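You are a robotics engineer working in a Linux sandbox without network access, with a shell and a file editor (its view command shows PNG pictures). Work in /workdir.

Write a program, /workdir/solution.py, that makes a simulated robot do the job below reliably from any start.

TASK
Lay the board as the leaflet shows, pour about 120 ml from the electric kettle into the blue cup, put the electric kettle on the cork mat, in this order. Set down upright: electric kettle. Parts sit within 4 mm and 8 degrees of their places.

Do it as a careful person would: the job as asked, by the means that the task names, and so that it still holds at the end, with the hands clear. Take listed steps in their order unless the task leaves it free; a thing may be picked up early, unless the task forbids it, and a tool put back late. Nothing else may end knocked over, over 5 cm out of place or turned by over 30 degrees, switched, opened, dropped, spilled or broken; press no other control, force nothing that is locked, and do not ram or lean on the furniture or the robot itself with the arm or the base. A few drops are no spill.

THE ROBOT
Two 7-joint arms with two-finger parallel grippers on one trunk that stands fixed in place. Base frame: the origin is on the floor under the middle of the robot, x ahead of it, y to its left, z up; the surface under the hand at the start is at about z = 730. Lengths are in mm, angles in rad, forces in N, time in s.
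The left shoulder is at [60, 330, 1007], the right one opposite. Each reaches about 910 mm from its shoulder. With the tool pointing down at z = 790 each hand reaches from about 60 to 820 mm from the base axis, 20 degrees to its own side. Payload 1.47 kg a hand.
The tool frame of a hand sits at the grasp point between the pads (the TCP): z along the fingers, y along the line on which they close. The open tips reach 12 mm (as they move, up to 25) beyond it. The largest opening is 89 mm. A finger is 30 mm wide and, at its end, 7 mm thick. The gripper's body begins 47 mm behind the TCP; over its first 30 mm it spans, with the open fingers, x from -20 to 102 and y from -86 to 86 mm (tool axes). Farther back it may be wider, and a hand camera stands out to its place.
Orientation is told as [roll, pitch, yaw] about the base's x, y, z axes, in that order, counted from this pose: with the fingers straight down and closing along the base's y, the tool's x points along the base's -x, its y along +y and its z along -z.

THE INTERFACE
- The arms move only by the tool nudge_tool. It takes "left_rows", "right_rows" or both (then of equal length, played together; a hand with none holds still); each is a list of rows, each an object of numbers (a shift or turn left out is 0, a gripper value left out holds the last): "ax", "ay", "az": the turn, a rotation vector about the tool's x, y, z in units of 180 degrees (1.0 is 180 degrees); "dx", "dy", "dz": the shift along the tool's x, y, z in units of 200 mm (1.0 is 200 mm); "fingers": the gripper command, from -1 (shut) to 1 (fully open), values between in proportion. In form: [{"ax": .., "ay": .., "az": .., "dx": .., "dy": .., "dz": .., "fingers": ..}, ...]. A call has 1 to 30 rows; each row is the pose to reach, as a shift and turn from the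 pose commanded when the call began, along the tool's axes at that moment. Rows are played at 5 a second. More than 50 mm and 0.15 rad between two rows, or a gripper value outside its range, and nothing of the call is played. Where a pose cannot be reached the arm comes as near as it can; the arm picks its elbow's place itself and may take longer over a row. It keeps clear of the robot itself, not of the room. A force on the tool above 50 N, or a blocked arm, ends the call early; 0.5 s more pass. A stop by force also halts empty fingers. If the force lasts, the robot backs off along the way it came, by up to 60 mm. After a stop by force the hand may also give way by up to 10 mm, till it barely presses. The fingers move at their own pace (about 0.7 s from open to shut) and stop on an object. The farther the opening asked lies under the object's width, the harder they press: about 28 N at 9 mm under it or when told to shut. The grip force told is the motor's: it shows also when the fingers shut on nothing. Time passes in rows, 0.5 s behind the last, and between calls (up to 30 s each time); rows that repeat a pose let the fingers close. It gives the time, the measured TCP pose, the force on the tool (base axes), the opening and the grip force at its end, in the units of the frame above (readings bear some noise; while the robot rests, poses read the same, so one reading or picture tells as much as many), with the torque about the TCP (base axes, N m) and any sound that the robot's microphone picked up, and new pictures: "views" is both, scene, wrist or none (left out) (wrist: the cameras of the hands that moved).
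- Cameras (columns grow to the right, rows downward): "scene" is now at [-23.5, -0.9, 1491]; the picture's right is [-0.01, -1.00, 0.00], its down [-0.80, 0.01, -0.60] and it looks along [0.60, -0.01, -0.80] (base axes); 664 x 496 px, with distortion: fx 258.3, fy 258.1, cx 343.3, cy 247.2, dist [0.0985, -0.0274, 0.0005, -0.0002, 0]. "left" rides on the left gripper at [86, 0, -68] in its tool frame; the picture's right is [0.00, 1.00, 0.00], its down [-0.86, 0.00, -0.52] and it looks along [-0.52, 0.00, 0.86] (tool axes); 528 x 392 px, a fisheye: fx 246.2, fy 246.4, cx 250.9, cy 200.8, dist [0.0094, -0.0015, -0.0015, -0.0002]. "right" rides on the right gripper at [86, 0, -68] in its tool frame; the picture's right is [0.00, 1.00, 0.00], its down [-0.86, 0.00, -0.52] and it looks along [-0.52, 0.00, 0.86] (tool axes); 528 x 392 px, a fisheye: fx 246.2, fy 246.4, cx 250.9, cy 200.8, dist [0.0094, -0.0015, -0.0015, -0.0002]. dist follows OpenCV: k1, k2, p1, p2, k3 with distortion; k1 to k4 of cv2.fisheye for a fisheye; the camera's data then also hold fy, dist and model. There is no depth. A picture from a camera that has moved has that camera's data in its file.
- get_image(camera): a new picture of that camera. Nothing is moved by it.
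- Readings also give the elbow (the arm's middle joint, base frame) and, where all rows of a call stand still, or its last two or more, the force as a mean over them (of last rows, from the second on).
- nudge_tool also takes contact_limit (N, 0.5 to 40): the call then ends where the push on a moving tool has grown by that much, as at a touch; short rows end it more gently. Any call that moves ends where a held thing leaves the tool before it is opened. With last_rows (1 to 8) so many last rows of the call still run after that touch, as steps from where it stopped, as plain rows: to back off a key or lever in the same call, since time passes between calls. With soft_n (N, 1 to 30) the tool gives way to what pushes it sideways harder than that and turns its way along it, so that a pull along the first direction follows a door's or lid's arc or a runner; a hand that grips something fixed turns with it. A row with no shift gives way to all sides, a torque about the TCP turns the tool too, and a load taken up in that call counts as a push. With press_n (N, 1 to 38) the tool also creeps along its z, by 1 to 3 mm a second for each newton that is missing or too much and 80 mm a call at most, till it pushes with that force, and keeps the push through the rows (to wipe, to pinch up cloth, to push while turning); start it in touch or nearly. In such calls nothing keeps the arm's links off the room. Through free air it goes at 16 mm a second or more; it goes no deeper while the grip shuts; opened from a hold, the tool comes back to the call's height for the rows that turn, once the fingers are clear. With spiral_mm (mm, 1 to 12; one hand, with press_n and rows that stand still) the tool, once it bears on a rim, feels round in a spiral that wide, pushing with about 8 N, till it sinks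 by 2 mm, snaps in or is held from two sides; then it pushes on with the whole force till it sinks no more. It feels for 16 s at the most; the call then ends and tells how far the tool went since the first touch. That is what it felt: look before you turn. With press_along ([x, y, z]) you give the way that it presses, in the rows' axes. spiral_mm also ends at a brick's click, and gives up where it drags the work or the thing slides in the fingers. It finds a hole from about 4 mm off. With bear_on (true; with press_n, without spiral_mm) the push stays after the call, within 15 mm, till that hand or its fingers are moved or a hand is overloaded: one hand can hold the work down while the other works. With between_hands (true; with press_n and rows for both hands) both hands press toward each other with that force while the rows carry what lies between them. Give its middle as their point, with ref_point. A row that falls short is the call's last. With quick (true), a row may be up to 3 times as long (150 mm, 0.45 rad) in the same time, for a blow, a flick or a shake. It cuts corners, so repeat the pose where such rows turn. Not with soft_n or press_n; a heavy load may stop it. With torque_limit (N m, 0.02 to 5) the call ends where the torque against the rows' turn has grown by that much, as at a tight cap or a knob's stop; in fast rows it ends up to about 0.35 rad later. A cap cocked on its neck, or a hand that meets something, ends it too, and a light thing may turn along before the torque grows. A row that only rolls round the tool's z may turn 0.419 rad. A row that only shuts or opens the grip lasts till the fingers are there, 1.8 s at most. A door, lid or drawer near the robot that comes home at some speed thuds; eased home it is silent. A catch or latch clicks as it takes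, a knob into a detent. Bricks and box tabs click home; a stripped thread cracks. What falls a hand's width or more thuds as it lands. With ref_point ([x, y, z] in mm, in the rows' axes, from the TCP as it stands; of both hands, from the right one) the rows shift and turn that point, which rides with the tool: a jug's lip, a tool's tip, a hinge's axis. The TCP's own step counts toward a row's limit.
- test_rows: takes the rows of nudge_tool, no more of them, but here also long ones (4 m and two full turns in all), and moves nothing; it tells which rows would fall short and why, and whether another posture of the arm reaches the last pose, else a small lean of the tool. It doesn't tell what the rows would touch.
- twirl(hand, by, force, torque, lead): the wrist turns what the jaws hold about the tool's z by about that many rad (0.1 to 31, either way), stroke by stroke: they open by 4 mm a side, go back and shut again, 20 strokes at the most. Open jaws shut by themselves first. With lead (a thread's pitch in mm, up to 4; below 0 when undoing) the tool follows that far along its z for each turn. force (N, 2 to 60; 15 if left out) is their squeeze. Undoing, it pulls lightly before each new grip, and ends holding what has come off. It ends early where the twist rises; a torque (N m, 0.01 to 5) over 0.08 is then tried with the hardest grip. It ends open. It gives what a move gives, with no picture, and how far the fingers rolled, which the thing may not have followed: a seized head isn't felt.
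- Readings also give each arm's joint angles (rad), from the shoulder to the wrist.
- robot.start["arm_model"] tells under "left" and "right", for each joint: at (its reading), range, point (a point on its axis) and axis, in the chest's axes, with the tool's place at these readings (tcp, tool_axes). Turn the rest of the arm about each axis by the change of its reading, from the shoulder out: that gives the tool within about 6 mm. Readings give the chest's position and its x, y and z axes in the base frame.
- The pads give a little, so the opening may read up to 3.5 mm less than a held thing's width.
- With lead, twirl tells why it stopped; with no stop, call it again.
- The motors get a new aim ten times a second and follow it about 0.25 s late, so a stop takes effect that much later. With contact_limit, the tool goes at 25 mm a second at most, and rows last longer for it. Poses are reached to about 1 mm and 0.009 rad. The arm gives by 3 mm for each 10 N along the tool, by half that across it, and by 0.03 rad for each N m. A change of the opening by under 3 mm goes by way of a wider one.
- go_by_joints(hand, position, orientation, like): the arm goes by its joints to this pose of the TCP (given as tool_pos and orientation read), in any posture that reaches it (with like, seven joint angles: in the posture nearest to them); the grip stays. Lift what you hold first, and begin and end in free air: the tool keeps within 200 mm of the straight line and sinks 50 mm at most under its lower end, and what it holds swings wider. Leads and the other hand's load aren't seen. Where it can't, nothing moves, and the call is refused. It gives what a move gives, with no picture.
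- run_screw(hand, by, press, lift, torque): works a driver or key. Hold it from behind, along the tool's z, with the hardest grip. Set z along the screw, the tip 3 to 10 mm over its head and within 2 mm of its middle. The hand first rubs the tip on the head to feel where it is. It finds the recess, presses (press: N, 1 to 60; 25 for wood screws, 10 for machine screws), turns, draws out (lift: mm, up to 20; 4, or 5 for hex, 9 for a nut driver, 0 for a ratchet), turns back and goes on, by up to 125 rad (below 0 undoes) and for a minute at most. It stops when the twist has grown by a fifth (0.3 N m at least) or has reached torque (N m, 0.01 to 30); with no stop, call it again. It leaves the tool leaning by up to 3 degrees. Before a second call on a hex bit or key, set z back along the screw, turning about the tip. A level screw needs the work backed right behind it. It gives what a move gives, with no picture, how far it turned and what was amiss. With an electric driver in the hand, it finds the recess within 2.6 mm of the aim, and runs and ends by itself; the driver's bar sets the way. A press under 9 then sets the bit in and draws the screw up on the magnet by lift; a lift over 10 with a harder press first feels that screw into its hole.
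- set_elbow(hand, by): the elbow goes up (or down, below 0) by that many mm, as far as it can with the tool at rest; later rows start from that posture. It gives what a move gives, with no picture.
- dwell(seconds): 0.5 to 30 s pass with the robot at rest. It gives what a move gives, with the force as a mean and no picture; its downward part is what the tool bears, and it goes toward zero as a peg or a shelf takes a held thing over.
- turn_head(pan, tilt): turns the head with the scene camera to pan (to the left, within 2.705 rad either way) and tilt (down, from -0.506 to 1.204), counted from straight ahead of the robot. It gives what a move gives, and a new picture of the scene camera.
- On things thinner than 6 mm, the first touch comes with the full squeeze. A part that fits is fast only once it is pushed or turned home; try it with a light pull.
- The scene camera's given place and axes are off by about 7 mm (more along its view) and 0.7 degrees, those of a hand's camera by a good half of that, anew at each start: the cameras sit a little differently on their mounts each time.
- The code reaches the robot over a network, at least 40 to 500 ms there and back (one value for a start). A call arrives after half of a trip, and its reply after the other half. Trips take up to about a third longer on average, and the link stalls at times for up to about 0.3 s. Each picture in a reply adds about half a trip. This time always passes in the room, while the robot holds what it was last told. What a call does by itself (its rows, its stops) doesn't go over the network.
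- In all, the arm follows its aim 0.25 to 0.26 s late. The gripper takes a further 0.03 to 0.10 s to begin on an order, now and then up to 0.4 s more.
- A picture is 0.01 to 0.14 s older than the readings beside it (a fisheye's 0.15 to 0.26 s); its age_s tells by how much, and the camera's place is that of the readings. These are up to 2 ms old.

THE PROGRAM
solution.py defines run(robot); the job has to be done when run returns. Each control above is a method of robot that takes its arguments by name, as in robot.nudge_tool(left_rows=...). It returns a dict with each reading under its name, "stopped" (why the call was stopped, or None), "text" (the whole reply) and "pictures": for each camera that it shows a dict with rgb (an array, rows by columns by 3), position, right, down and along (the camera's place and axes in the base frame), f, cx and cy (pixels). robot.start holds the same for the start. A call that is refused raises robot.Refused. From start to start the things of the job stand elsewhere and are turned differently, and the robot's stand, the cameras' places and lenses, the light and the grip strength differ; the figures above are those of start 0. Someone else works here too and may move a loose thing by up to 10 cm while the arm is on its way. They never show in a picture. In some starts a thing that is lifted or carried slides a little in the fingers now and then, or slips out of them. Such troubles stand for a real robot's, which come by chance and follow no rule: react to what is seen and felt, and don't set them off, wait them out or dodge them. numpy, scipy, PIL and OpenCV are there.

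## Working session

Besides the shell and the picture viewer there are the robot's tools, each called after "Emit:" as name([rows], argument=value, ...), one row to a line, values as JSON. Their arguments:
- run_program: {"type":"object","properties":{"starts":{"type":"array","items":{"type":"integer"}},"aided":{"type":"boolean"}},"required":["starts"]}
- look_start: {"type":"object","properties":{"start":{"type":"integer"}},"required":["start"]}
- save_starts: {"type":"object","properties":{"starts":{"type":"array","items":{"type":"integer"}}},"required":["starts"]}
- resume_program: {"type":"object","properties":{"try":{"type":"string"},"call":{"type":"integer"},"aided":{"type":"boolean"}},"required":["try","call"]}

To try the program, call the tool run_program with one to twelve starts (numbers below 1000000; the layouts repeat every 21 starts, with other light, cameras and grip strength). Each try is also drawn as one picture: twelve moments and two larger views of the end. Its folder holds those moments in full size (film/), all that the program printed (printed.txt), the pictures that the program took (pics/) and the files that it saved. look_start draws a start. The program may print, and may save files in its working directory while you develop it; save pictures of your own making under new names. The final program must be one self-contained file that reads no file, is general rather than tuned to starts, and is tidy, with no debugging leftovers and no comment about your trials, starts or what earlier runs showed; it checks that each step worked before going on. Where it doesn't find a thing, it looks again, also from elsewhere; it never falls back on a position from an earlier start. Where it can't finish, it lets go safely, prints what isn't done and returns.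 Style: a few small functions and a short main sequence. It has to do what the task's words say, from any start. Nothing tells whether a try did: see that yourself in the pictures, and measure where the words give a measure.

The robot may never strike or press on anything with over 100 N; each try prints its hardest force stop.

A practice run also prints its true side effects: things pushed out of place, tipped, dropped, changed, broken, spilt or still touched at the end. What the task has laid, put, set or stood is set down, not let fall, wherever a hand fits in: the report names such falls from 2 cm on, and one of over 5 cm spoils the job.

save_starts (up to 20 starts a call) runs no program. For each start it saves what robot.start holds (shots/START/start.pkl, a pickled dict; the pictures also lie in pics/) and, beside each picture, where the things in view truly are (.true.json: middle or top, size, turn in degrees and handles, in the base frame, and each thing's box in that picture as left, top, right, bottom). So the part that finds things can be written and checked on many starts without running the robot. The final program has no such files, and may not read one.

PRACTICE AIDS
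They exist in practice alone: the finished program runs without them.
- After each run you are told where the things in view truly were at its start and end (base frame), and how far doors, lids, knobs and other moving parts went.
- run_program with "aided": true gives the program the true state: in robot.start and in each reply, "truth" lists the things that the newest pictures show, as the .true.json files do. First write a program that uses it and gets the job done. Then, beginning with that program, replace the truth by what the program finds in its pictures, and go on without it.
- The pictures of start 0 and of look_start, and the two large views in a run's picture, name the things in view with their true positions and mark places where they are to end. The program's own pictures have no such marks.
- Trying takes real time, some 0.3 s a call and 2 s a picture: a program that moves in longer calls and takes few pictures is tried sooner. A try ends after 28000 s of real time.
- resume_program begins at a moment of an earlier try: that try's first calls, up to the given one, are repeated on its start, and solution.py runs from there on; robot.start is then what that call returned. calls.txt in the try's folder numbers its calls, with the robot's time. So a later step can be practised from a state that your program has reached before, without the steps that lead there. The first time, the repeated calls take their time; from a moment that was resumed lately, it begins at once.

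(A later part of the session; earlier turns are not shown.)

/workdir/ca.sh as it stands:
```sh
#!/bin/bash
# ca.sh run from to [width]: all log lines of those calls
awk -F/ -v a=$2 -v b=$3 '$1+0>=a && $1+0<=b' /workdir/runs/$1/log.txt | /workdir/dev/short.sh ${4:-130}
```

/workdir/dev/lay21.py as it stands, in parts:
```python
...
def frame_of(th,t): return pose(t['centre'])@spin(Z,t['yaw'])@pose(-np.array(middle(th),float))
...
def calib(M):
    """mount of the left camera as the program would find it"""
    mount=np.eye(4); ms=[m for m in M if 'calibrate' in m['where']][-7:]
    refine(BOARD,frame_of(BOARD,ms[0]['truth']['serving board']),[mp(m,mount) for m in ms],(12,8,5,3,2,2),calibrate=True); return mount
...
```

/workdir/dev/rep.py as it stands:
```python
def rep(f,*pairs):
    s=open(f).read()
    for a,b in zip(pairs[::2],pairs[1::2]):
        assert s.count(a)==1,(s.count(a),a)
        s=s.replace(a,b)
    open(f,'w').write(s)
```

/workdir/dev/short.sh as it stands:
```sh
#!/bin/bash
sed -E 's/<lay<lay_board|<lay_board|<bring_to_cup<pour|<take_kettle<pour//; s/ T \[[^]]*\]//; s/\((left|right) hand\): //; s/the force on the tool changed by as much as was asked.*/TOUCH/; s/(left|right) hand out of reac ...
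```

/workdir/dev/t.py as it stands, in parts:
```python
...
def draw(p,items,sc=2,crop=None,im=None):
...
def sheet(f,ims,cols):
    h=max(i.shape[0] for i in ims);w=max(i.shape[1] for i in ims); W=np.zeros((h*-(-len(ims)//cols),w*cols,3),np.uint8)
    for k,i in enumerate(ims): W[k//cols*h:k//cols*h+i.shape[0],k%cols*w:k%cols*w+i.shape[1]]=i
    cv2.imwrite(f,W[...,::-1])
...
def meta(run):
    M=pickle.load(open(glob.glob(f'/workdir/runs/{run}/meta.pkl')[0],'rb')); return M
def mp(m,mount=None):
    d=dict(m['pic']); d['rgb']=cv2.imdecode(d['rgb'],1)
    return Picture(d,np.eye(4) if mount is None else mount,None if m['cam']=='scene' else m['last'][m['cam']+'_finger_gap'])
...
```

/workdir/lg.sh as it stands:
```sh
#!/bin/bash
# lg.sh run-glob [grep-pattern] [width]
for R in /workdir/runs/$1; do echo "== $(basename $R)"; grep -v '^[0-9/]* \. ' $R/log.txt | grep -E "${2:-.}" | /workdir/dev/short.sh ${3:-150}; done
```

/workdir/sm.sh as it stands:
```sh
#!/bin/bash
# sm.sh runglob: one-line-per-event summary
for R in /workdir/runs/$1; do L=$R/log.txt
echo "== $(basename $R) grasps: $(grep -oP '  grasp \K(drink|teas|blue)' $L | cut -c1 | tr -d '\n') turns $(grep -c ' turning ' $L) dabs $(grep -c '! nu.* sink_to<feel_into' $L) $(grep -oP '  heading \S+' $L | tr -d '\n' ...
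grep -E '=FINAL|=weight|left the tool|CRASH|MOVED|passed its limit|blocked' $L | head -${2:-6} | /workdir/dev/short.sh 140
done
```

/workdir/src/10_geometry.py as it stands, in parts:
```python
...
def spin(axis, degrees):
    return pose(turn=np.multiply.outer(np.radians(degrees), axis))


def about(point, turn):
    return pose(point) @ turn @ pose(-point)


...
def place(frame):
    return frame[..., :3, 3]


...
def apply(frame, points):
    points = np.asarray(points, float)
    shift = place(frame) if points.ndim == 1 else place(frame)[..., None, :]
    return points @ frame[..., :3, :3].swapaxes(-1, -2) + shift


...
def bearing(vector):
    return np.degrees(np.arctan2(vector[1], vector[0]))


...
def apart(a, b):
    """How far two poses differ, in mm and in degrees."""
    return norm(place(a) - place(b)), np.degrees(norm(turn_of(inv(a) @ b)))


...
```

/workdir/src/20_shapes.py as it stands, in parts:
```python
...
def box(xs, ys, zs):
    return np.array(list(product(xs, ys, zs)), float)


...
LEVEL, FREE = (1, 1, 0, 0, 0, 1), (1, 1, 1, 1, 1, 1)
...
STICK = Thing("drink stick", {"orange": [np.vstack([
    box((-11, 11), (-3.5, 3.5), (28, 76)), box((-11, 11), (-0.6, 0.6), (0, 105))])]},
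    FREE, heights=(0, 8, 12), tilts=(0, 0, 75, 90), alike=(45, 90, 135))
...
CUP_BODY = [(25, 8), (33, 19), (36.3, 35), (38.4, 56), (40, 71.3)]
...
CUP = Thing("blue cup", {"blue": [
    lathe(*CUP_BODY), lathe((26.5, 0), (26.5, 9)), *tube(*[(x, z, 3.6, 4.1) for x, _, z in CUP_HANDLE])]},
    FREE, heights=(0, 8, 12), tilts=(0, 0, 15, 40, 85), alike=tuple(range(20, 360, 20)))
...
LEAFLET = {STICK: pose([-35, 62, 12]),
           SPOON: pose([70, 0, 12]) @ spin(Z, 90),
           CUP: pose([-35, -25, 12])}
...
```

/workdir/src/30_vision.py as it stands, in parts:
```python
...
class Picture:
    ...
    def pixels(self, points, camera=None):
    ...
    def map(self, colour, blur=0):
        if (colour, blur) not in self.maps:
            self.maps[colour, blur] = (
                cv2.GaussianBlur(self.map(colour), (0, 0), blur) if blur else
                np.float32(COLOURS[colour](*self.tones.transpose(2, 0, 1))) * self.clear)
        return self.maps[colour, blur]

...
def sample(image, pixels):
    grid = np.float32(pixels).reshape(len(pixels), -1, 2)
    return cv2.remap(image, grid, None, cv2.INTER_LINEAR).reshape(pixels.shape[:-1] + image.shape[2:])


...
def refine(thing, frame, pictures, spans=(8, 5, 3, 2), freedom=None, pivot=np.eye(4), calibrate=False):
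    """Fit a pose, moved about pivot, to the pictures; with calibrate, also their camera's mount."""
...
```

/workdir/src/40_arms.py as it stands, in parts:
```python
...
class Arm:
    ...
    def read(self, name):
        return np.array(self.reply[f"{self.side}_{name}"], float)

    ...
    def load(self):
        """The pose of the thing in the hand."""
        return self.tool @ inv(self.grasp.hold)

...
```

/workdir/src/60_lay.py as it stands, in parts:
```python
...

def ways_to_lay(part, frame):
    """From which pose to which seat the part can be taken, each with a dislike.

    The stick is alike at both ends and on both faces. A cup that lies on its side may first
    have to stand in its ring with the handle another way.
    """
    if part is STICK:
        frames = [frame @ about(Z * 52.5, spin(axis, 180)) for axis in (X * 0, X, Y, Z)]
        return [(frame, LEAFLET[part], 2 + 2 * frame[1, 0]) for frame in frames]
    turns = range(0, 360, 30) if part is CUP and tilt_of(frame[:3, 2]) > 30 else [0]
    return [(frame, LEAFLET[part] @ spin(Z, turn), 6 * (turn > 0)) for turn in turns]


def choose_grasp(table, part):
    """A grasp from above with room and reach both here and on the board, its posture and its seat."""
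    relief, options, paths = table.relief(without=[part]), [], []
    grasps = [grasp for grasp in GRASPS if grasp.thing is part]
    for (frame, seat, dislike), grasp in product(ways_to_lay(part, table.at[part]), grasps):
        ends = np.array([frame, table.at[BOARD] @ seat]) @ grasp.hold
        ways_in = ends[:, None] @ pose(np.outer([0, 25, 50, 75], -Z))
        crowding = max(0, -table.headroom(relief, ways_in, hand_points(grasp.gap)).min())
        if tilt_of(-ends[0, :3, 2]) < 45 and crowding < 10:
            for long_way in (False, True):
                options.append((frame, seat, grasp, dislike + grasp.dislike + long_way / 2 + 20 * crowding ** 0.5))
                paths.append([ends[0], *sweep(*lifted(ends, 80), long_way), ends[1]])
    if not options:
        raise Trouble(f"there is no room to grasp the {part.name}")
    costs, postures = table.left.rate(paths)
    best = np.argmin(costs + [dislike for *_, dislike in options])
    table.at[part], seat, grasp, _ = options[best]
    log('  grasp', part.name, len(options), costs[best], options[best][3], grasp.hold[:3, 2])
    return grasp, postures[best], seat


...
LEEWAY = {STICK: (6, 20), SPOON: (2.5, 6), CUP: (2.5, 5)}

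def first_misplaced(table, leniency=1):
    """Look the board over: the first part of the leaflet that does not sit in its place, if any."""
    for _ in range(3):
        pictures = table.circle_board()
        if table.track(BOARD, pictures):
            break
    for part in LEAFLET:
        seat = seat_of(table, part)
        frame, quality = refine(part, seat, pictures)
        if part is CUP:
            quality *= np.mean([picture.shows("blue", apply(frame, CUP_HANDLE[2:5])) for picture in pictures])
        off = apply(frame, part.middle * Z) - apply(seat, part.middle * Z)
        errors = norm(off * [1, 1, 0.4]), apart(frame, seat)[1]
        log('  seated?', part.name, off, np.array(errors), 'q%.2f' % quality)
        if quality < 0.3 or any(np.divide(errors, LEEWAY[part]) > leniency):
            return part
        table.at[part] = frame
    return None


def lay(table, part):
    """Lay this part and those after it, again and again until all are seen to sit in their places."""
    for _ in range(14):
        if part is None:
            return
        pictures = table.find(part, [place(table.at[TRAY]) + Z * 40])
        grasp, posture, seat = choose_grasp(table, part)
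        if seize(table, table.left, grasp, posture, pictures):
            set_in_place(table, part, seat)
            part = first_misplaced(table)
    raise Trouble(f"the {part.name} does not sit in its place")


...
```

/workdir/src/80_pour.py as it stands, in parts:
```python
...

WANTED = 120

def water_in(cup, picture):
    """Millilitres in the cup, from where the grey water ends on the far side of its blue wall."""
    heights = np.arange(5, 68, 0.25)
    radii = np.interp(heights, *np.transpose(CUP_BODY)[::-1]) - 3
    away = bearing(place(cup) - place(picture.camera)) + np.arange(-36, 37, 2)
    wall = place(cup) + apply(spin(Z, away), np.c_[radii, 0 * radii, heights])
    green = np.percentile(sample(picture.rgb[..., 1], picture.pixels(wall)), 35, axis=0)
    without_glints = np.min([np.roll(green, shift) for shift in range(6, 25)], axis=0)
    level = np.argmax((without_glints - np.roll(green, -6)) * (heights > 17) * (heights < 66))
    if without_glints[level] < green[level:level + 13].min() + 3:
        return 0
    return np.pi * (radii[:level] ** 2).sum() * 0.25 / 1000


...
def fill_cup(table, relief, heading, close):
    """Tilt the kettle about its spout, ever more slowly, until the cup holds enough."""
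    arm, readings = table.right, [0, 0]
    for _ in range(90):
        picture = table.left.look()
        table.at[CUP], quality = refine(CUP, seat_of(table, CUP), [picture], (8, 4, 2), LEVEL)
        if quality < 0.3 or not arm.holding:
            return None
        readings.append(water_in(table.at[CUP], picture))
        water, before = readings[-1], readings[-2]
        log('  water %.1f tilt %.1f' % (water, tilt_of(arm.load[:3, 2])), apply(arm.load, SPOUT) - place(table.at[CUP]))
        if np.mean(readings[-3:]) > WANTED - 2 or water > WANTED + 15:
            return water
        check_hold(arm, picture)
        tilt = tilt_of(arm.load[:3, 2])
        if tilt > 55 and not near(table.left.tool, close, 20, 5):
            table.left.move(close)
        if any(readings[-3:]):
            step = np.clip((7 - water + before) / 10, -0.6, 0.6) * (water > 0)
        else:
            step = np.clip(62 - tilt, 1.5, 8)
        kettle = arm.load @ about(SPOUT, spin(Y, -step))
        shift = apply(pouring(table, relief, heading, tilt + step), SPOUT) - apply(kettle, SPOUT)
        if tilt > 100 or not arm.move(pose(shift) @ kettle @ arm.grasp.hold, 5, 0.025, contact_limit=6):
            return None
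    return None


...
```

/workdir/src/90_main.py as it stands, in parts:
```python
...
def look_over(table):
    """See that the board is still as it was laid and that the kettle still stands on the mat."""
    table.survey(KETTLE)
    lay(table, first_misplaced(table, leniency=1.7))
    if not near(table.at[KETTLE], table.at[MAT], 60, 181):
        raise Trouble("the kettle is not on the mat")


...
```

View /tmp/o.png

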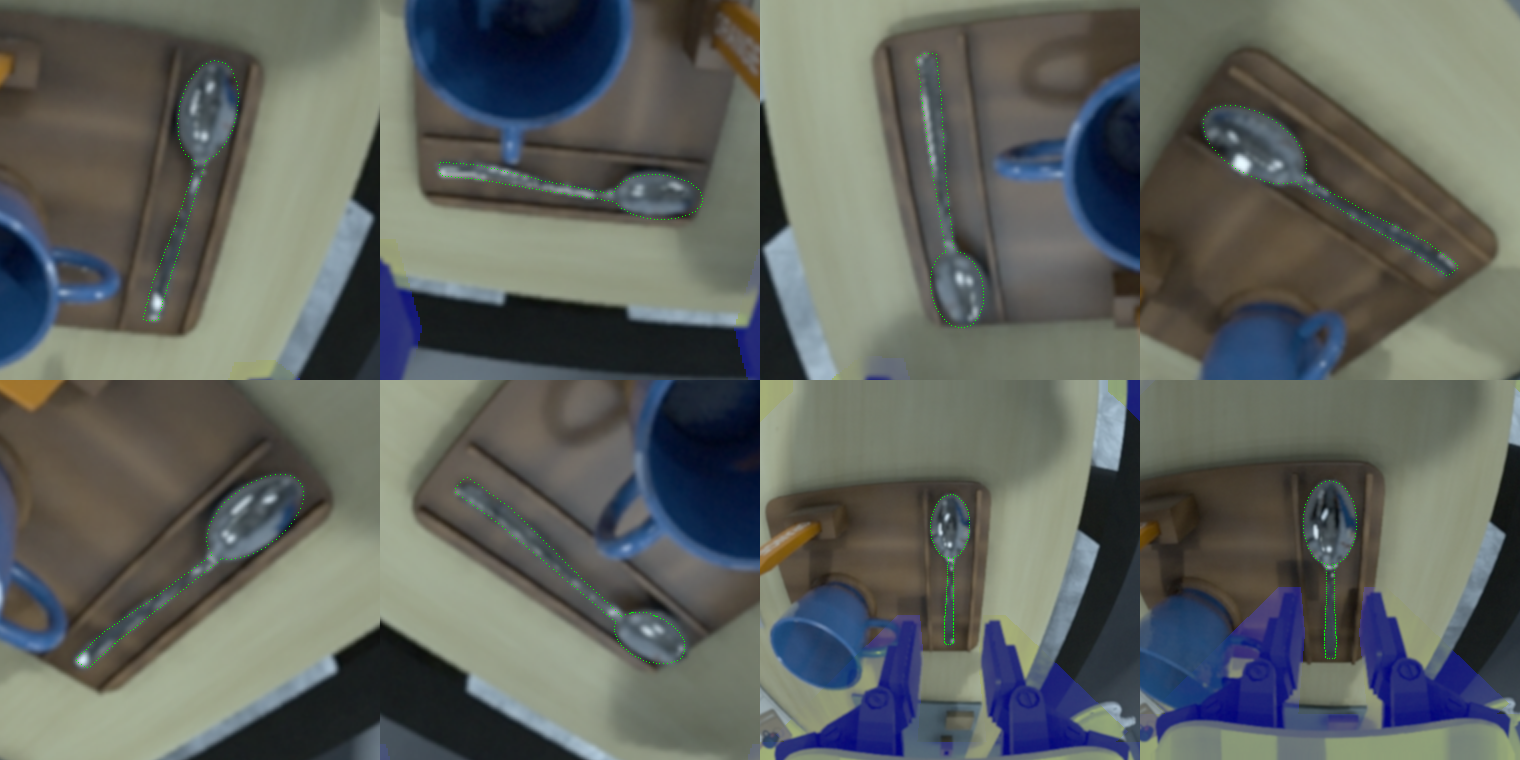

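```bash
cd /workdir && ./ca.sh 024_start69 270 286 125 | grep -v refine.teas; ./lg.sh 024_start69 'grasp teas' | head -4; python3 - <<'E'
import pickle
M=pickle.load(open('/workdir/runs/024_start69/meta.pkl','rb'))
for m in M:
    if 'seize' in m['where'] or 'set_in' in m['where']:
        if 180<m['call']<370: t=m['truth']['long teaspoon']; print(m['call'],t['centre'],t['yaw'],t['tilt'],m['last']['left_tool_pos'],m['last']['left_orientation'],m['last']['left_finger_gap'])
E
```

```text
270/514 settle teaspoon pic 72 q 0.70 [-0.4 -0.7 0.3 -0.3 -5.] seize
271/515 . nu l [344.1 37.1 801.] F [0. -0.3 -0.7] g 17.6 0.0 seize
272/517 . nu l [344.7 36.5 777.2] F [-1.1 0.6 -0.2] g 17.6 0.1 seize
273/518 . nu l [344.8 36.7 776.4] F [-0.8 0.3 -0.1] g 17.6 0.1 move_exactly<seize
274/519 . nu l [344.6 38.1 774.2] F [-1.1 0.4 0.4] g 17.6 0.0 move_exactly<seize
275/520 . nu l [344.6 36.9 776.2] F [0.4 0.6 0.4] g 17.6 0.0 move_exactly<seize
276/522 . nu l [344.6 36.8 776.2] F [0. 0.3 -0.7] g 5.7 26.6 grip<seize
277/524 . nu l [344.1 36.3 818.4] F [-0.5 -0.2 -1.1] g 5.7 26.7 set_in_place
278/526 . nu l [343.2 40.8 820.2] F [0. 0.7 -0.4] g 5.7 27.4 carry<set_in_place
279/528 . nu l [341.1 39.9 798.1] F [-0.7 0.3 0.6] g 5.7 27.3 set_in_place
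280/528 inhand teaspoon [-0.5 1.8 0.9 0.2 -3.8]
280/528 refine serving board pic 73 q 0.62 [0.4 -0.4 0. 0.6 0.] track<set_in_place
281/530 . nu l [342.8 41.1 783.8] F [-0.6 -0.1 -0.6] g 5.7 27.1 move_exactly<set_in_place
282/531 . nu l [342.5 40.4 783.8] F [0.2 -0.2 -0.6] g 5.7 27.6 move_exactly<set_in_place
283/534 ! nu l [342.9 40.5 776.4] F [0.2 -0.6 -0.2] g 5.7 27.3 sink_to<set_in_place row 10 TOUCH
284/535 . nu l [342.9 40.5 776.4] F [0.5 1.1 0.3] g 17.9 0.0 grip<let_go<set_in_place
285/538 . nu l [342.2 39.8 851.9] F [0.9 -0.4 -0.7] g 17.9 0.1 let_go<set_in_place
286/539 . nu l [343.3 39.1 949.6] F [0.2 0.2 -1.1] g 17.9 0.0 travel<circle<circle_board<first_misplaced<lay
== 024_start69
70/130 grasp teaspoon 12 2.5783544548044652 0.5 [0. 0. -1.]
185/362 grasp teaspoon 4 0.23487727274549938 5.5 [0. 0. -1.]
224/434 grasp teaspoon 4 0.23660954462916695 5.5 [-0. 0. -1.]
190 [343.0, 52.0, 749.0] -87.0 0 [342.5, 40.3, 854.7] [0.0, -0.003, -1.513] 33.2
192 [343.0, 52.0, 749.0] -87.0 0 [344.0, 39.4, 805.7] [0.002, 0.005, -1.52] 33.2
200 [341.0, 49.0, 771.0] -88.0 2 [342.1, 38.9, 798.0] [-0.007, -0.005, -1.519] 6.4
229 [341.0, 50.0, 749.0] -87.0 5 [341.7, 37.9, 855.8] [0.0, 0.0, 1.627] 32.8
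231 [341.0, 50.0, 749.0] -87.0 5 [340.5, 38.0, 806.1] [0.0, 0.0, 1.628] 32.8
239 [343.0, 50.0, 770.0] -86.0 11 [343.2, 40.5, 797.5] [0.0, 0.0, 1.627] 5.6
268 [344.0, 50.0, 749.0] -86.0 5 [345.2, 38.1, 855.7] [0.002, 0.0, -1.498] 33.1
270 [344.0, 50.0, 749.0] -86.0 5 [344.3, 38.7, 805.8] [0.002, 0.0, -1.504] 33.1
280 [341.0, 50.0, 771.0] -87.0 4 [341.1, 39.9, 798.1] [0.003, -0.002, -1.515] 5.7
309 [342.0, 50.0, 749.0] -86.0 5 [343.0, 36.9, 856.8] [0.002, 0.0, 1.639] 32.7
311 [342.0, 50.0, 749.0] -86.0 5 [341.9, 37.9, 804.2] [-0.005, 0.0, 1.63] 32.7
320 [342.0, 51.0, 772.0] -86.0 6 [342.2, 40.9, 798.0] [-0.005, 0.0, 1.63] 6.2
348 [343.0, 50.0, 749.0] -86.0 5 [341.5, 38.6, 855.4] [0.0, 0.0, 1.642] 33.0
350 [343.0, 50.0, 749.0] -86.0 5 [344.4, 38.2, 804.8] [0.002, 0.0, 1.642] 33.0
359 [342.0, 49.0, 771.0] -86.0 5 [342.2, 39.2, 796.8] [-0.003, 0.0, 1.627] 6.4
```

```bash
cd /workdir && cat > /tmp/e.py <<'E'
exec(open('dev/rep.py').read())
rep('src/60_lay.py','''def ways_to_lay(part, frame):
    """From which pose to which seat the part can be taken, each with a dislike.

    The stick is alike at both ends and on both faces. A cup that lies on its side may first
    have to stand in its ring with the handle another way.
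    """
    if part is STICK:
        frames = [frame @ about(Z * 52.5, spin(axis, 180)) for axis in (X * 0, X, Y, Z)]
        return [(frame, LEAFLET[part], 2 + 2 * frame[1, 0]) for frame in frames]
''','''def reads_upward(stick, pictures):
    """How well the word printed on the stick matches one that runs from its foot to its top."""
    word = cv2.putText(np.zeros((120, 560), np.float32), "ORANGE", (10, 100), cv2.FONT_HERSHEY_SIMPLEX, 4, 1, 22)
    left, top, width, height = cv2.boundingRect(np.uint8(word))
    word = cv2.resize(word[top:top + height, left:left + width], (122, 21), interpolation=cv2.INTER_AREA)
    word = cv2.GaussianBlur(word - word.mean(axis=1, keepdims=True), (0, 0), 1.5)
    face, matches = box(np.arange(-9, 9, 0.5), (-3,), np.arange(17, 88, 0.5)).reshape(36, -1, 3), []
    for picture in pictures:
        facing = stick @ spin(Z, 180 * (apply(inv(stick), place(picture.camera))[1] > 0))
        seen = sample(picture.rgb[..., 2], picture.pixels(apply(facing, face)))
        matches.append(cv2.matchTemplate(seen, word, cv2.TM_CCOEFF_NORMED).max())
    return max(matches)


def ways_to_lay(part, frame, pictures):
    """From which pose to which seat the part can be taken, each with a dislike.

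    The stick's faces are alike, and only the print tells its ends apart. A cup that lies on
    its side may first have to stand in its ring with the handle another way.
    """
    if part is STICK:
        sticks = [frame @ about(Z * 52.5, spin(axis, 180)) for axis in (X * 0, X, Y, Z)]
        return [(stick, LEAFLET[part], 2 * stick[1, 0] - 150 * reads_upward(stick, pictures)) for stick in sticks]
''','def choose_grasp(table, part):','def choose_grasp(table, part, pictures):',
'ways_to_lay(part, table.at[part]), grasps','ways_to_lay(part, table.at[part], pictures), grasps',
'choose_grasp(table, part)\n','choose_grasp(table, part, pictures)\n',
'def first_misplaced(table, leniency=1):','def first_misplaced(table, strict_with=None):',
'any(np.divide(errors, LEEWAY[part]) > leniency)','any(np.divide(errors, LEEWAY[part]) > (1 if part is strict_with else (1.6, 2)))',
'''    for _ in range(14):
        if part is None:''','''    for attempt in range(16):
        if part is None:''','part = first_misplaced(table)','part = first_misplaced(table, strict_with=part if attempt < 10 else None)')
rep('src/90_main.py','first_misplaced(table, leniency=1.7)','first_misplaced(table)')
rep('src/80_pour.py','WANTED = 120','WANTED, STILL_TO_COME = 120, 9  # ml: in all, and what runs on until the kettle is tipped back',
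'''    return np.pi * (radii[:level] ** 2).sum() * 0.25 / 1000''','''    return np.pi * ((radii[:level] - 1) ** 2) @ (heights[:level] > 6.5) * 0.25 / 1000''',
'np.mean(readings[-3:]) > WANTED - 2 or water > WANTED + 15','np.mean(readings[-3:]) > WANTED - STILL_TO_COME or water > WANTED')
E
python3 /tmp/e.py; cat > /tmp/a.py <<'E'
exec(open('dev/t.py').read())
heights = np.arange(5, 68, 0.25)
radii = np.interp(heights, *np.transpose(CUP_BODY)[::-1]) - 3
for level in (140,160,168,176): 
    a=np.pi * (radii[:level] ** 2).sum() * 0.25 / 1000; b=np.pi * ((radii[:level] - 1) ** 2) @ (heights[:level] > 6.5) * 0.25 / 1000; print(heights[level],a,b,b/a)
E
python3 /tmp/a.py; grep -P '  water' runs/024_start75/log.txt | awk '{printf "%s(%s) ", $3,$5}' | cut -c150-700
```

```text
40.0 95.92735844981097 87.17456715764442 0.9087560479761778
45.0 114.12616781432827 104.31976488596405 0.9140740189899459
47.0 121.5560560385176 111.3238102259593 0.915822821618069
49.0 129.0726208040195 118.41201883314423 0.9174061710030508
 0.0(72.7) 0.0(74.4) 0.0(75.8) 0.0(77.1) 35.9(78.5) 56.5(78.2) 68.0(77.5) 72.2(77.4) 73.1(77.4) 75.7(78.0) 82.6(78.1) 86.1(78.1) 98.6(78.5) 100.4(78.1) 31.5(78.4) 107.7(79.1) 115.1(78.6) 41.8(78.3) 115.1(79.1) 116.9(78.5) 117.8(78.8) 43.3(79.6) 60.6(79.9) 44.1(79.5) 134.8(80.3) 67.2(79.5) 41.0(80.1) 141.5(80.8) 
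```

```bash
cd /workdir && cat > dev/waterdata.py <<'E'
exec(open('dev/lay21.py').read())
log=print
from multiprocessing import Pool
def one(run):
    M=meta(run); out=[]; ims=[]
    mount=calib(M)
    for m in M:
        if 'fill_cup' in m['where'] or m['where'].startswith('look<_look2<pour'):
            p=mp(m,mount); T=frame_of(CUP,m['truth']['blue cup'])
            T,q=refine(CUP,T,[p],(8,4,2),LEVEL)
            heights = np.arange(5, 68, 0.25)
            radii = np.interp(heights, *np.transpose(CUP_BODY)[::-1]) - 3
            away = bearing(place(T) - place(p.camera)) + np.arange(-50, 51, 2)
            wall = place(T) + apply(spin(Z, away), np.c_[radii, 0 * radii, heights])
            out.append((m['call'],sample(p.rgb, p.pixels(wall)),water_in(T,p),m['truth']['electric kettle']['tilt']))
            if run in sys.argv[2:]: ims.append(draw(p,[(CUP,T)],3,320))
    if ims: sheet('/tmp/o.png',ims[-11:-3],4)
    return run,out
D=pickle.load(open('/tmp/water.pkl','rb'))
with Pool(2) as p:
    D.update(p.map(one,[os.path.basename(r) for r in sorted(glob.glob('runs/'+sys.argv[1]))]))
pickle.dump(D,open('/tmp/water.pkl','wb'))
E
python3 dev/waterdata.py '024_*' 024_start75; python3 - <<'E'
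import pickle,numpy as np
np.set_printoptions(linewidth=200)
for x in pickle.load(open('/tmp/water.pkl','rb'))['024_start75'][-11:-3]: print(int(x[2]),np.int32(np.percentile(x[1][7:-7,::8,1],35,axis=0)))
E
```

```text
108 [46 47 49 50 49 48 57 58 50 48 44 42 42 41 41 40 39 38 36 33 29 21 16 16 15 16 16 17 17 17 17 16]
37 [ 47  48  55  76  64  64  93 107 112  97  61  50  48  47  45  44  42  41  39  37  33  25  19  18  18  18  18  18  18  17  17  18]
53 [ 43  44  46  48  49  59 115 127  77  62  83  98  60  50  48  47  45  43  41  39  36  33  25  20  19  19  19  19  19  19  19  19]
39 [46 48 50 52 54 55 57 75 91 71 54 49 49 48 47 46 46 45 44 43 40 37 31 23 19 19 19 20 20 21 21 21]
122 [41 42 43 45 48 51 63 51 48 48 47 46 45 44 43 43 43 42 41 40 38 35 31 22 17 17 17 17 18 17 17 18]
60 [ 47  49  51  54  57  59  62  58  67 107 105 104 108  83  58  53  49  49  47  45  43  40  35  29  23  20  20  19  19  18  18  18]
35 [46 47 51 55 60 69 82 93 86 69 51 50 50 50 49 48 47 46 46 45 44 42 38 31 23 20 20 20 20 20 20 20]
129 [39 40 40 41 42 42 43 43 44 44 44 43 42 42 42 42 42 42 42 41 40 39 36 30 22 17 17 17 17 17 18 18]
```

View /tmp/o.png

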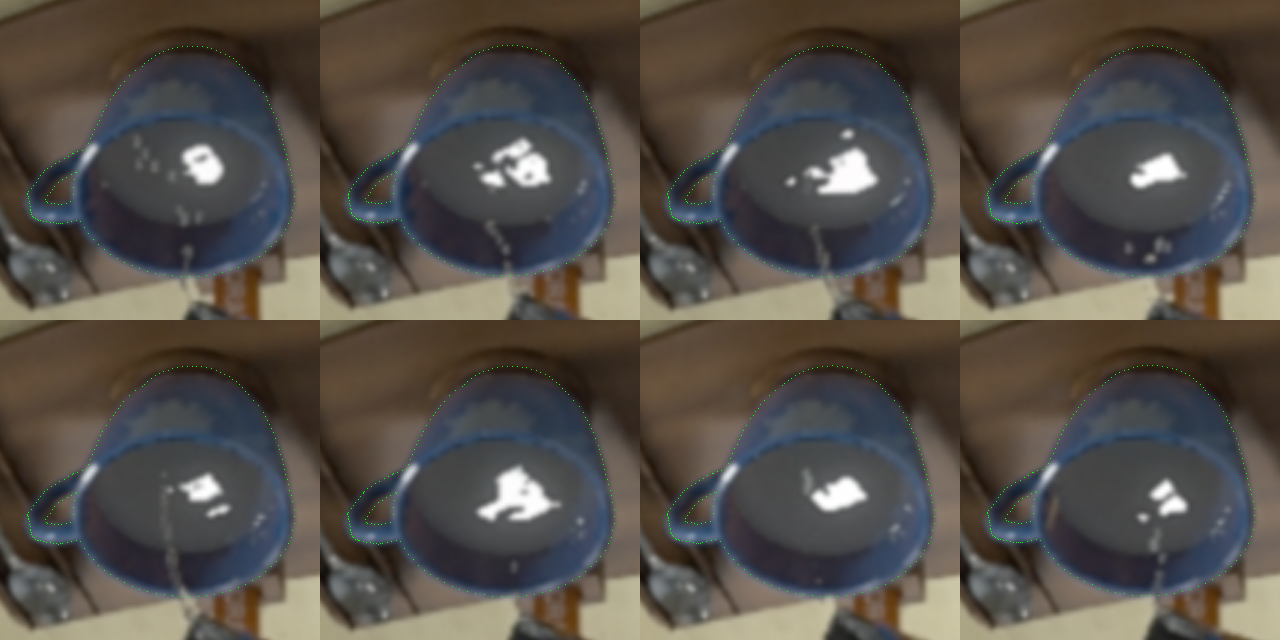

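```bash
cd /workdir && cat > /tmp/b.py <<'E'
exec(open('dev/t.py').read())
D=pickle.load(open('/tmp/water.pkl','rb'))
heights = np.arange(5, 68, 0.25)
radii = np.interp(heights, *np.transpose(CUP_BODY)[::-1]) - 3
vol=lambda level: np.pi * ((radii[:level] - 1) ** 2) @ (heights[:level] > 6.5) * 0.25 / 1000
def w(rgb,thr,pc=35):
    g=np.percentile(rgb[7:-7,:,1],pc,axis=0)
    below=np.min([np.roll(g,k) for k in range(6,25)],axis=0)
    drop=(below-np.roll(g,-6))*(heights>17)*(heights<66)
    if drop.max()<thr: return 0,drop.max(),0
    top=np.flatnonzero(drop>=thr)[-1]
    level=top-12+drop[top-12:top+1].argmax()
    return vol(level),drop[level],drop[level+24:].max(initial=0)
for thr in (2.5,3,3.5):
    z=[];nz=[];sd=[];ab=[]
    for k,v in D.items():
        if not v: continue
        R=[w(x[1],thr) for x in v]
        z+=[r[1] for r,x in zip(R[:-3],v) if x[3]<74]
        f=next(i for i,r in enumerate(R) if r[0]>45 and v[i][3]>74); a=[r[0] for r in R[f:]]
        nz+=[r[1] for r in R[f:]]; ab+=[r[2] for r in R[f:]]; sd+=list(np.diff(a))
        if thr==3 and k[:3]=='024': print(k,np.int32(a)[-12:])
    print(thr,'dry',np.sort(z)[-3:],'wet',np.sort(nz)[:5],'above',np.sort(ab)[-3:],'diff',np.sort(sd)[:4],np.sort(sd)[-3:])
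E
python3 /tmp/b.py
```

```text
2.5 dry [0.92 0.93 0.97] wet [2.58 2.58 2.62 2.62 2.64] above [1.92 1.95 2.01] diff [-96.73 -83.91 -74.22 -62.67] [67.38 76.38 95.43]
024_start63 [ 82  82  89  93  97  99 103 106 115 118 117 118]
024_start65 [ 90  94  99  99 111 104 105 108 116 116 117 118]
024_start70 [ 81  86  87  88  95 103 106 112 114 118 111 112]
024_start73 [ 81  82  91 100 103 106 106 110 115 121 121 121]
024_start75 [106 108 110 115 121 122 127 127 129 131 131 125]
024_start77 [ 74  75  77  92 100 104 103 110 115 115 115 111]
024_start80 [ 80  84  84  93 103 108 106 104 121 116 112 111]
024_start81 [ 79  84  90  99 104 105 106 111 116 113 113 115]
3 dry [0.92 0.93 0.97] wet [3.37 3.86 3.98 4.05 4.09] above [2.62 2.64 2.87] diff [-97.47 -62.61 -36.08 -31.08] [42.18 43.91 67.38]
3.5 dry [0.92 0.93 0.97] wet [4.05 4.09 4.27 4.36 4.54] above [2.62 2.64 2.87] diff [-63.42 -36.08 -31.08  -7.09] [42.18 43.91 67.38]
```

```bash
cd /workdir && cat > /tmp/b.py <<'E'
exec(open('dev/t.py').read())
D=pickle.load(open('/tmp/water.pkl','rb'))
heights = np.arange(5, 68, 0.25)
radii = np.interp(heights, *np.transpose(CUP_BODY)[::-1]) - 3
vol=lambda level: np.pi * ((radii[:level] - 1) ** 2) @ (heights[:level] > 6.5) * 0.25 / 1000
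def w(rgb,cut,pc,mode):
    G=rgb[cut:len(rgb)-cut,:,1]
    g=np.percentile(G,pc,axis=0)
    if mode&2: g=np.minimum(g,2.5*np.min(g[heights>17])+8)
    if mode&1: g=20*np.log(g+4)
    below=np.min([np.roll(g,k) for k in range(6,25)],axis=0)
    drop=(below-np.roll(g,-6))*(heights>17)*(heights<66)
    level=drop.argmax()
    return vol(level)*(drop[level]>2.5),drop[level],drop[level+24:].max(initial=0)/max(drop[level],1),drop[:max(level-24,0)].max(initial=0)/max(drop[level],1)
for cut,pc,mode in product((7,3),(10,20,35),(0,1,3)):
    z=[];W=[];sd=[]
    for k,v in D.items():
        if not v: continue
        R=[w(x[1],cut,pc,mode) for x in v]
        z+=[r[1] for r,x in zip(R[:-3],v) if x[3]<74]
        f=next(i for i,r in enumerate(R) if r[0]>45 and v[i][3]>74); a=[r[0] for r in R[f:]]
        W+=R[f:]; sd+=list(np.diff(a))
    W=np.array(W)
    print(cut,pc,mode,'dry %.1f wet %.1f above %.2f below %.2f mean %.1f'%(max(z),W[:,1].min(),W[:,2].max(),W[:,3].max(),W[:,0].mean()),np.sort(sd)[:3])
E
python3 /tmp/b.py
```

```text
7 10 0 dry 2.2 wet 4.8 above 0.23 below 0.68 mean 90.0 [-8.14 -8.02 -7.97]
7 10 1 dry 4.6 wet 3.9 above 0.25 below 0.42 mean 91.3 [-8.04 -7.11 -7.11]
7 10 3 dry 4.6 wet 3.9 above 0.25 below 0.42 mean 91.2 [-8.04 -7.11 -7.11]
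7 20 0 dry 1.8 wet 4.3 above 0.90 below 0.95 mean 90.2 [-56.51  -7.08  -7.07]
7 20 1 dry 4.2 wet 3.3 above 0.25 below 0.61 mean 91.7 [-12.33  -8.    -7.99]
7 20 3 dry 4.2 wet 3.3 above 0.25 below 0.57 mean 91.7 [-12.33  -8.    -7.99]
7 35 0 dry 1.0 wet 4.3 above 0.88 below 0.54 mean 89.5 [-77.46 -70.96 -64.73]
7 35 1 dry 2.1 wet 3.1 above 0.80 below 0.99 mean 90.8 [-71.84 -70.62 -64.56]
7 35 3 dry 2.1 wet 3.1 above 0.70 below 0.35 mean 91.2 [-7.1  -7.09 -7.09]
3 10 0 dry 2.0 wet 5.3 above 0.17 below 0.48 mean 90.1 [-8.14 -7.97 -7.97]
3 10 1 dry 4.2 wet 4.6 above 0.49 below 0.32 mean 91.4 [-7.15 -7.11 -7.09]
3 10 3 dry 4.2 wet 4.6 above 0.49 below 0.32 mean 91.3 [-7.15 -7.11 -7.09]
3 20 0 dry 1.8 wet 4.4 above 0.96 below 0.65 mean 90.2 [-55.74  -7.94  -7.24]
3 20 1 dry 4.0 wet 3.5 above 0.40 below 0.60 mean 91.4 [-7.99 -7.11 -6.22]
3 20 3 dry 4.0 wet 3.5 above 0.40 below 0.57 mean 91.4 [-7.99 -7.11 -6.22]
3 35 0 dry 1.7 wet 2.6 above 0.97 below 0.58 mean 89.7 [-143.98  -74.48  -69.35]
3 35 1 dry 3.3 wet 3.2 above 0.92 below 0.68 mean 91.3 [-69.92 -63.77  -7.11]
3 35 3 dry 3.3 wet 3.2 above 0.91 below 0.44 mean 91.5 [-7.11 -7.1  -7.09]
```

```bash
cd /workdir && cat > /tmp/e.py <<'E'
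exec(open('dev/rep.py').read())
rep('src/80_pour.py','np.arange(-36, 37, 2)','np.arange(-44, 45, 2)','picture.pixels(wall)), 35, axis=0)','picture.pixels(wall)), 10, axis=0)',
'''    level = np.argmax((without_glints - np.roll(green, -6)) * (heights > 17) * (heights < 66))
    if without_glints[level] < green[level:level + 13].min() + 3:
        return 0
    return np.pi * ((radii[:level] - 1) ** 2) @ (heights[:level] > 6.5) * 0.25 / 1000
''','''    drop = (without_glints - np.roll(green, -6)) * (heights > 17) * (heights < 66)
    if drop.max() < 3.3:
        return 0
    filled = (heights > 6.5) & (heights < heights[drop.argmax()])
    return np.pi * ((radii[filled] - 1) ** 2).sum() * 0.25 / 1000
''','np.mean(readings[-3:]) > WANTED','np.median(readings[-3:]) > WANTED',
'''        if any(readings[-3:]):
            step = np.clip((7 - water + before) / 10, -0.6, 0.6) * (water > 0)
        else:
            step = np.clip(62 - tilt, 1.5, 8)
''','''        for_even_flow = np.clip((7 - water + before) / 10, -0.6, 0.6) * (water > 0)
        step = np.clip(62 - tilt, for_even_flow if any(readings[-3:]) else 1.5, 8)
''')
E
python3 /tmp/e.py; cat > /tmp/a.py <<'E'
exec(open('dev/lay21.py').read())
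ims={}
for r in sorted(glob.glob('runs/02[0134]_*')):
    n=int(r.split('start')[1])%21
    if n in ims: continue
    M=meta(os.path.basename(r)); t=M[-1]['truth'].get('serving leaflet')
    if not t: continue
    p=mp(M[0]); u=p.pixels(np.array([t['centre']]))[0]
    im=cv2.getRectSubPix(cv2.imdecode(M[0]['pic']['rgb'],1),(150,110),(float(u[0])-5,float(u[1])+8)); ims[n]=cv2.resize(im,None,fx=1.6,fy=1.6,interpolation=cv2.INTER_CUBIC)
print(sorted(ims)); sheet('/tmp/o.png',[ims[k] for k in sorted(ims)],6)
E
python3 /tmp/a.py
```

```text
[0, 1, 2, 3, 4, 5, 6, 7, 8, 9, 10, 11, 12, 13, 14, 15, 16, 17, 18, 19, 20]
```

View /tmp/o.png

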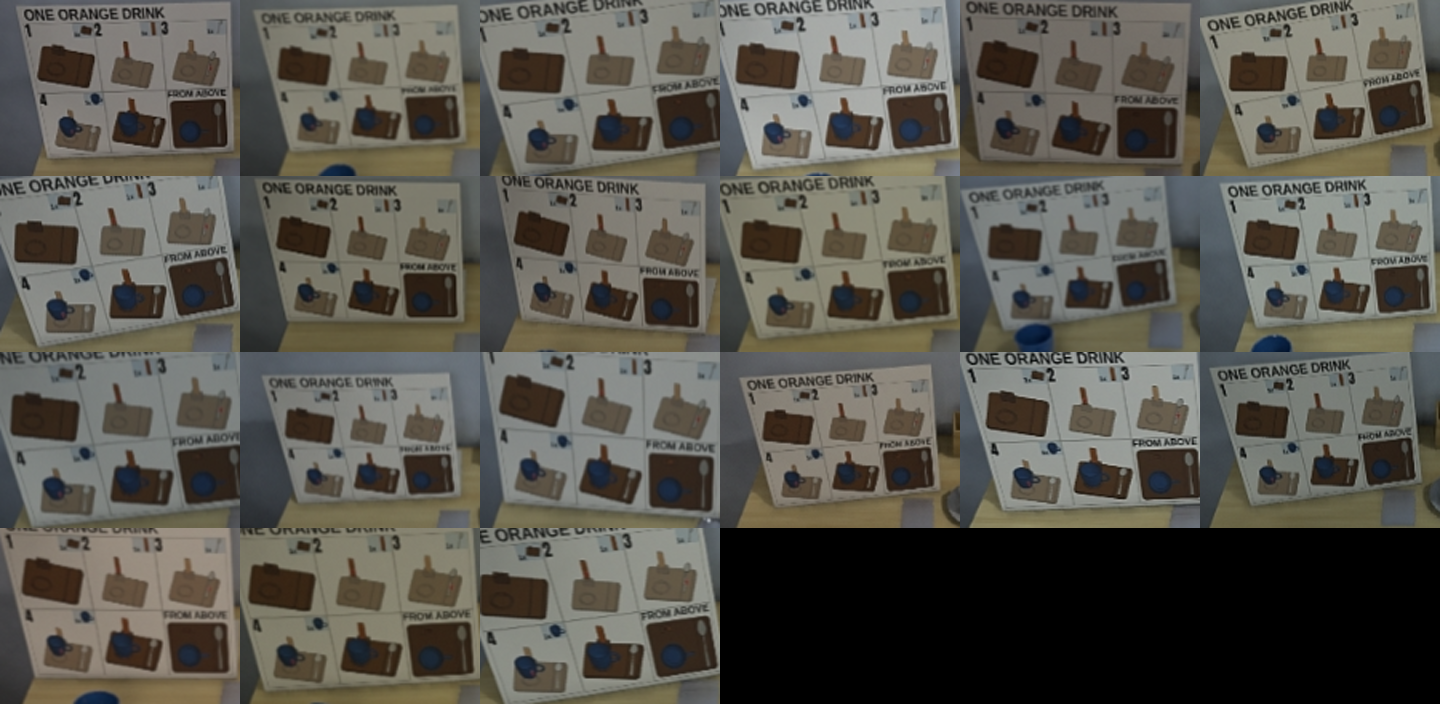

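```bash
cd /workdir && cat > build.sh <<'E'
#!/bin/bash
# ./build.sh dev [extra.py] | final   (final strips the log lines)
cd /workdir; cat src/*.py > solution.py
[ -n "$2" ] && cat $2 >> solution.py
if [ "$1" = dev ]; then cat dev/shim.py >> solution.py; else sed -i '/^ *log(/d' solution.py; fi
python3 -m py_compile solution.py && wc -l solution.py
E
sed -i "s/'! nu.\* sink_to<feel_into'/'! nu.*sink_to<feel_into'/" sm.sh; ./build.sh dev
```

```text
1388 solution.py
```

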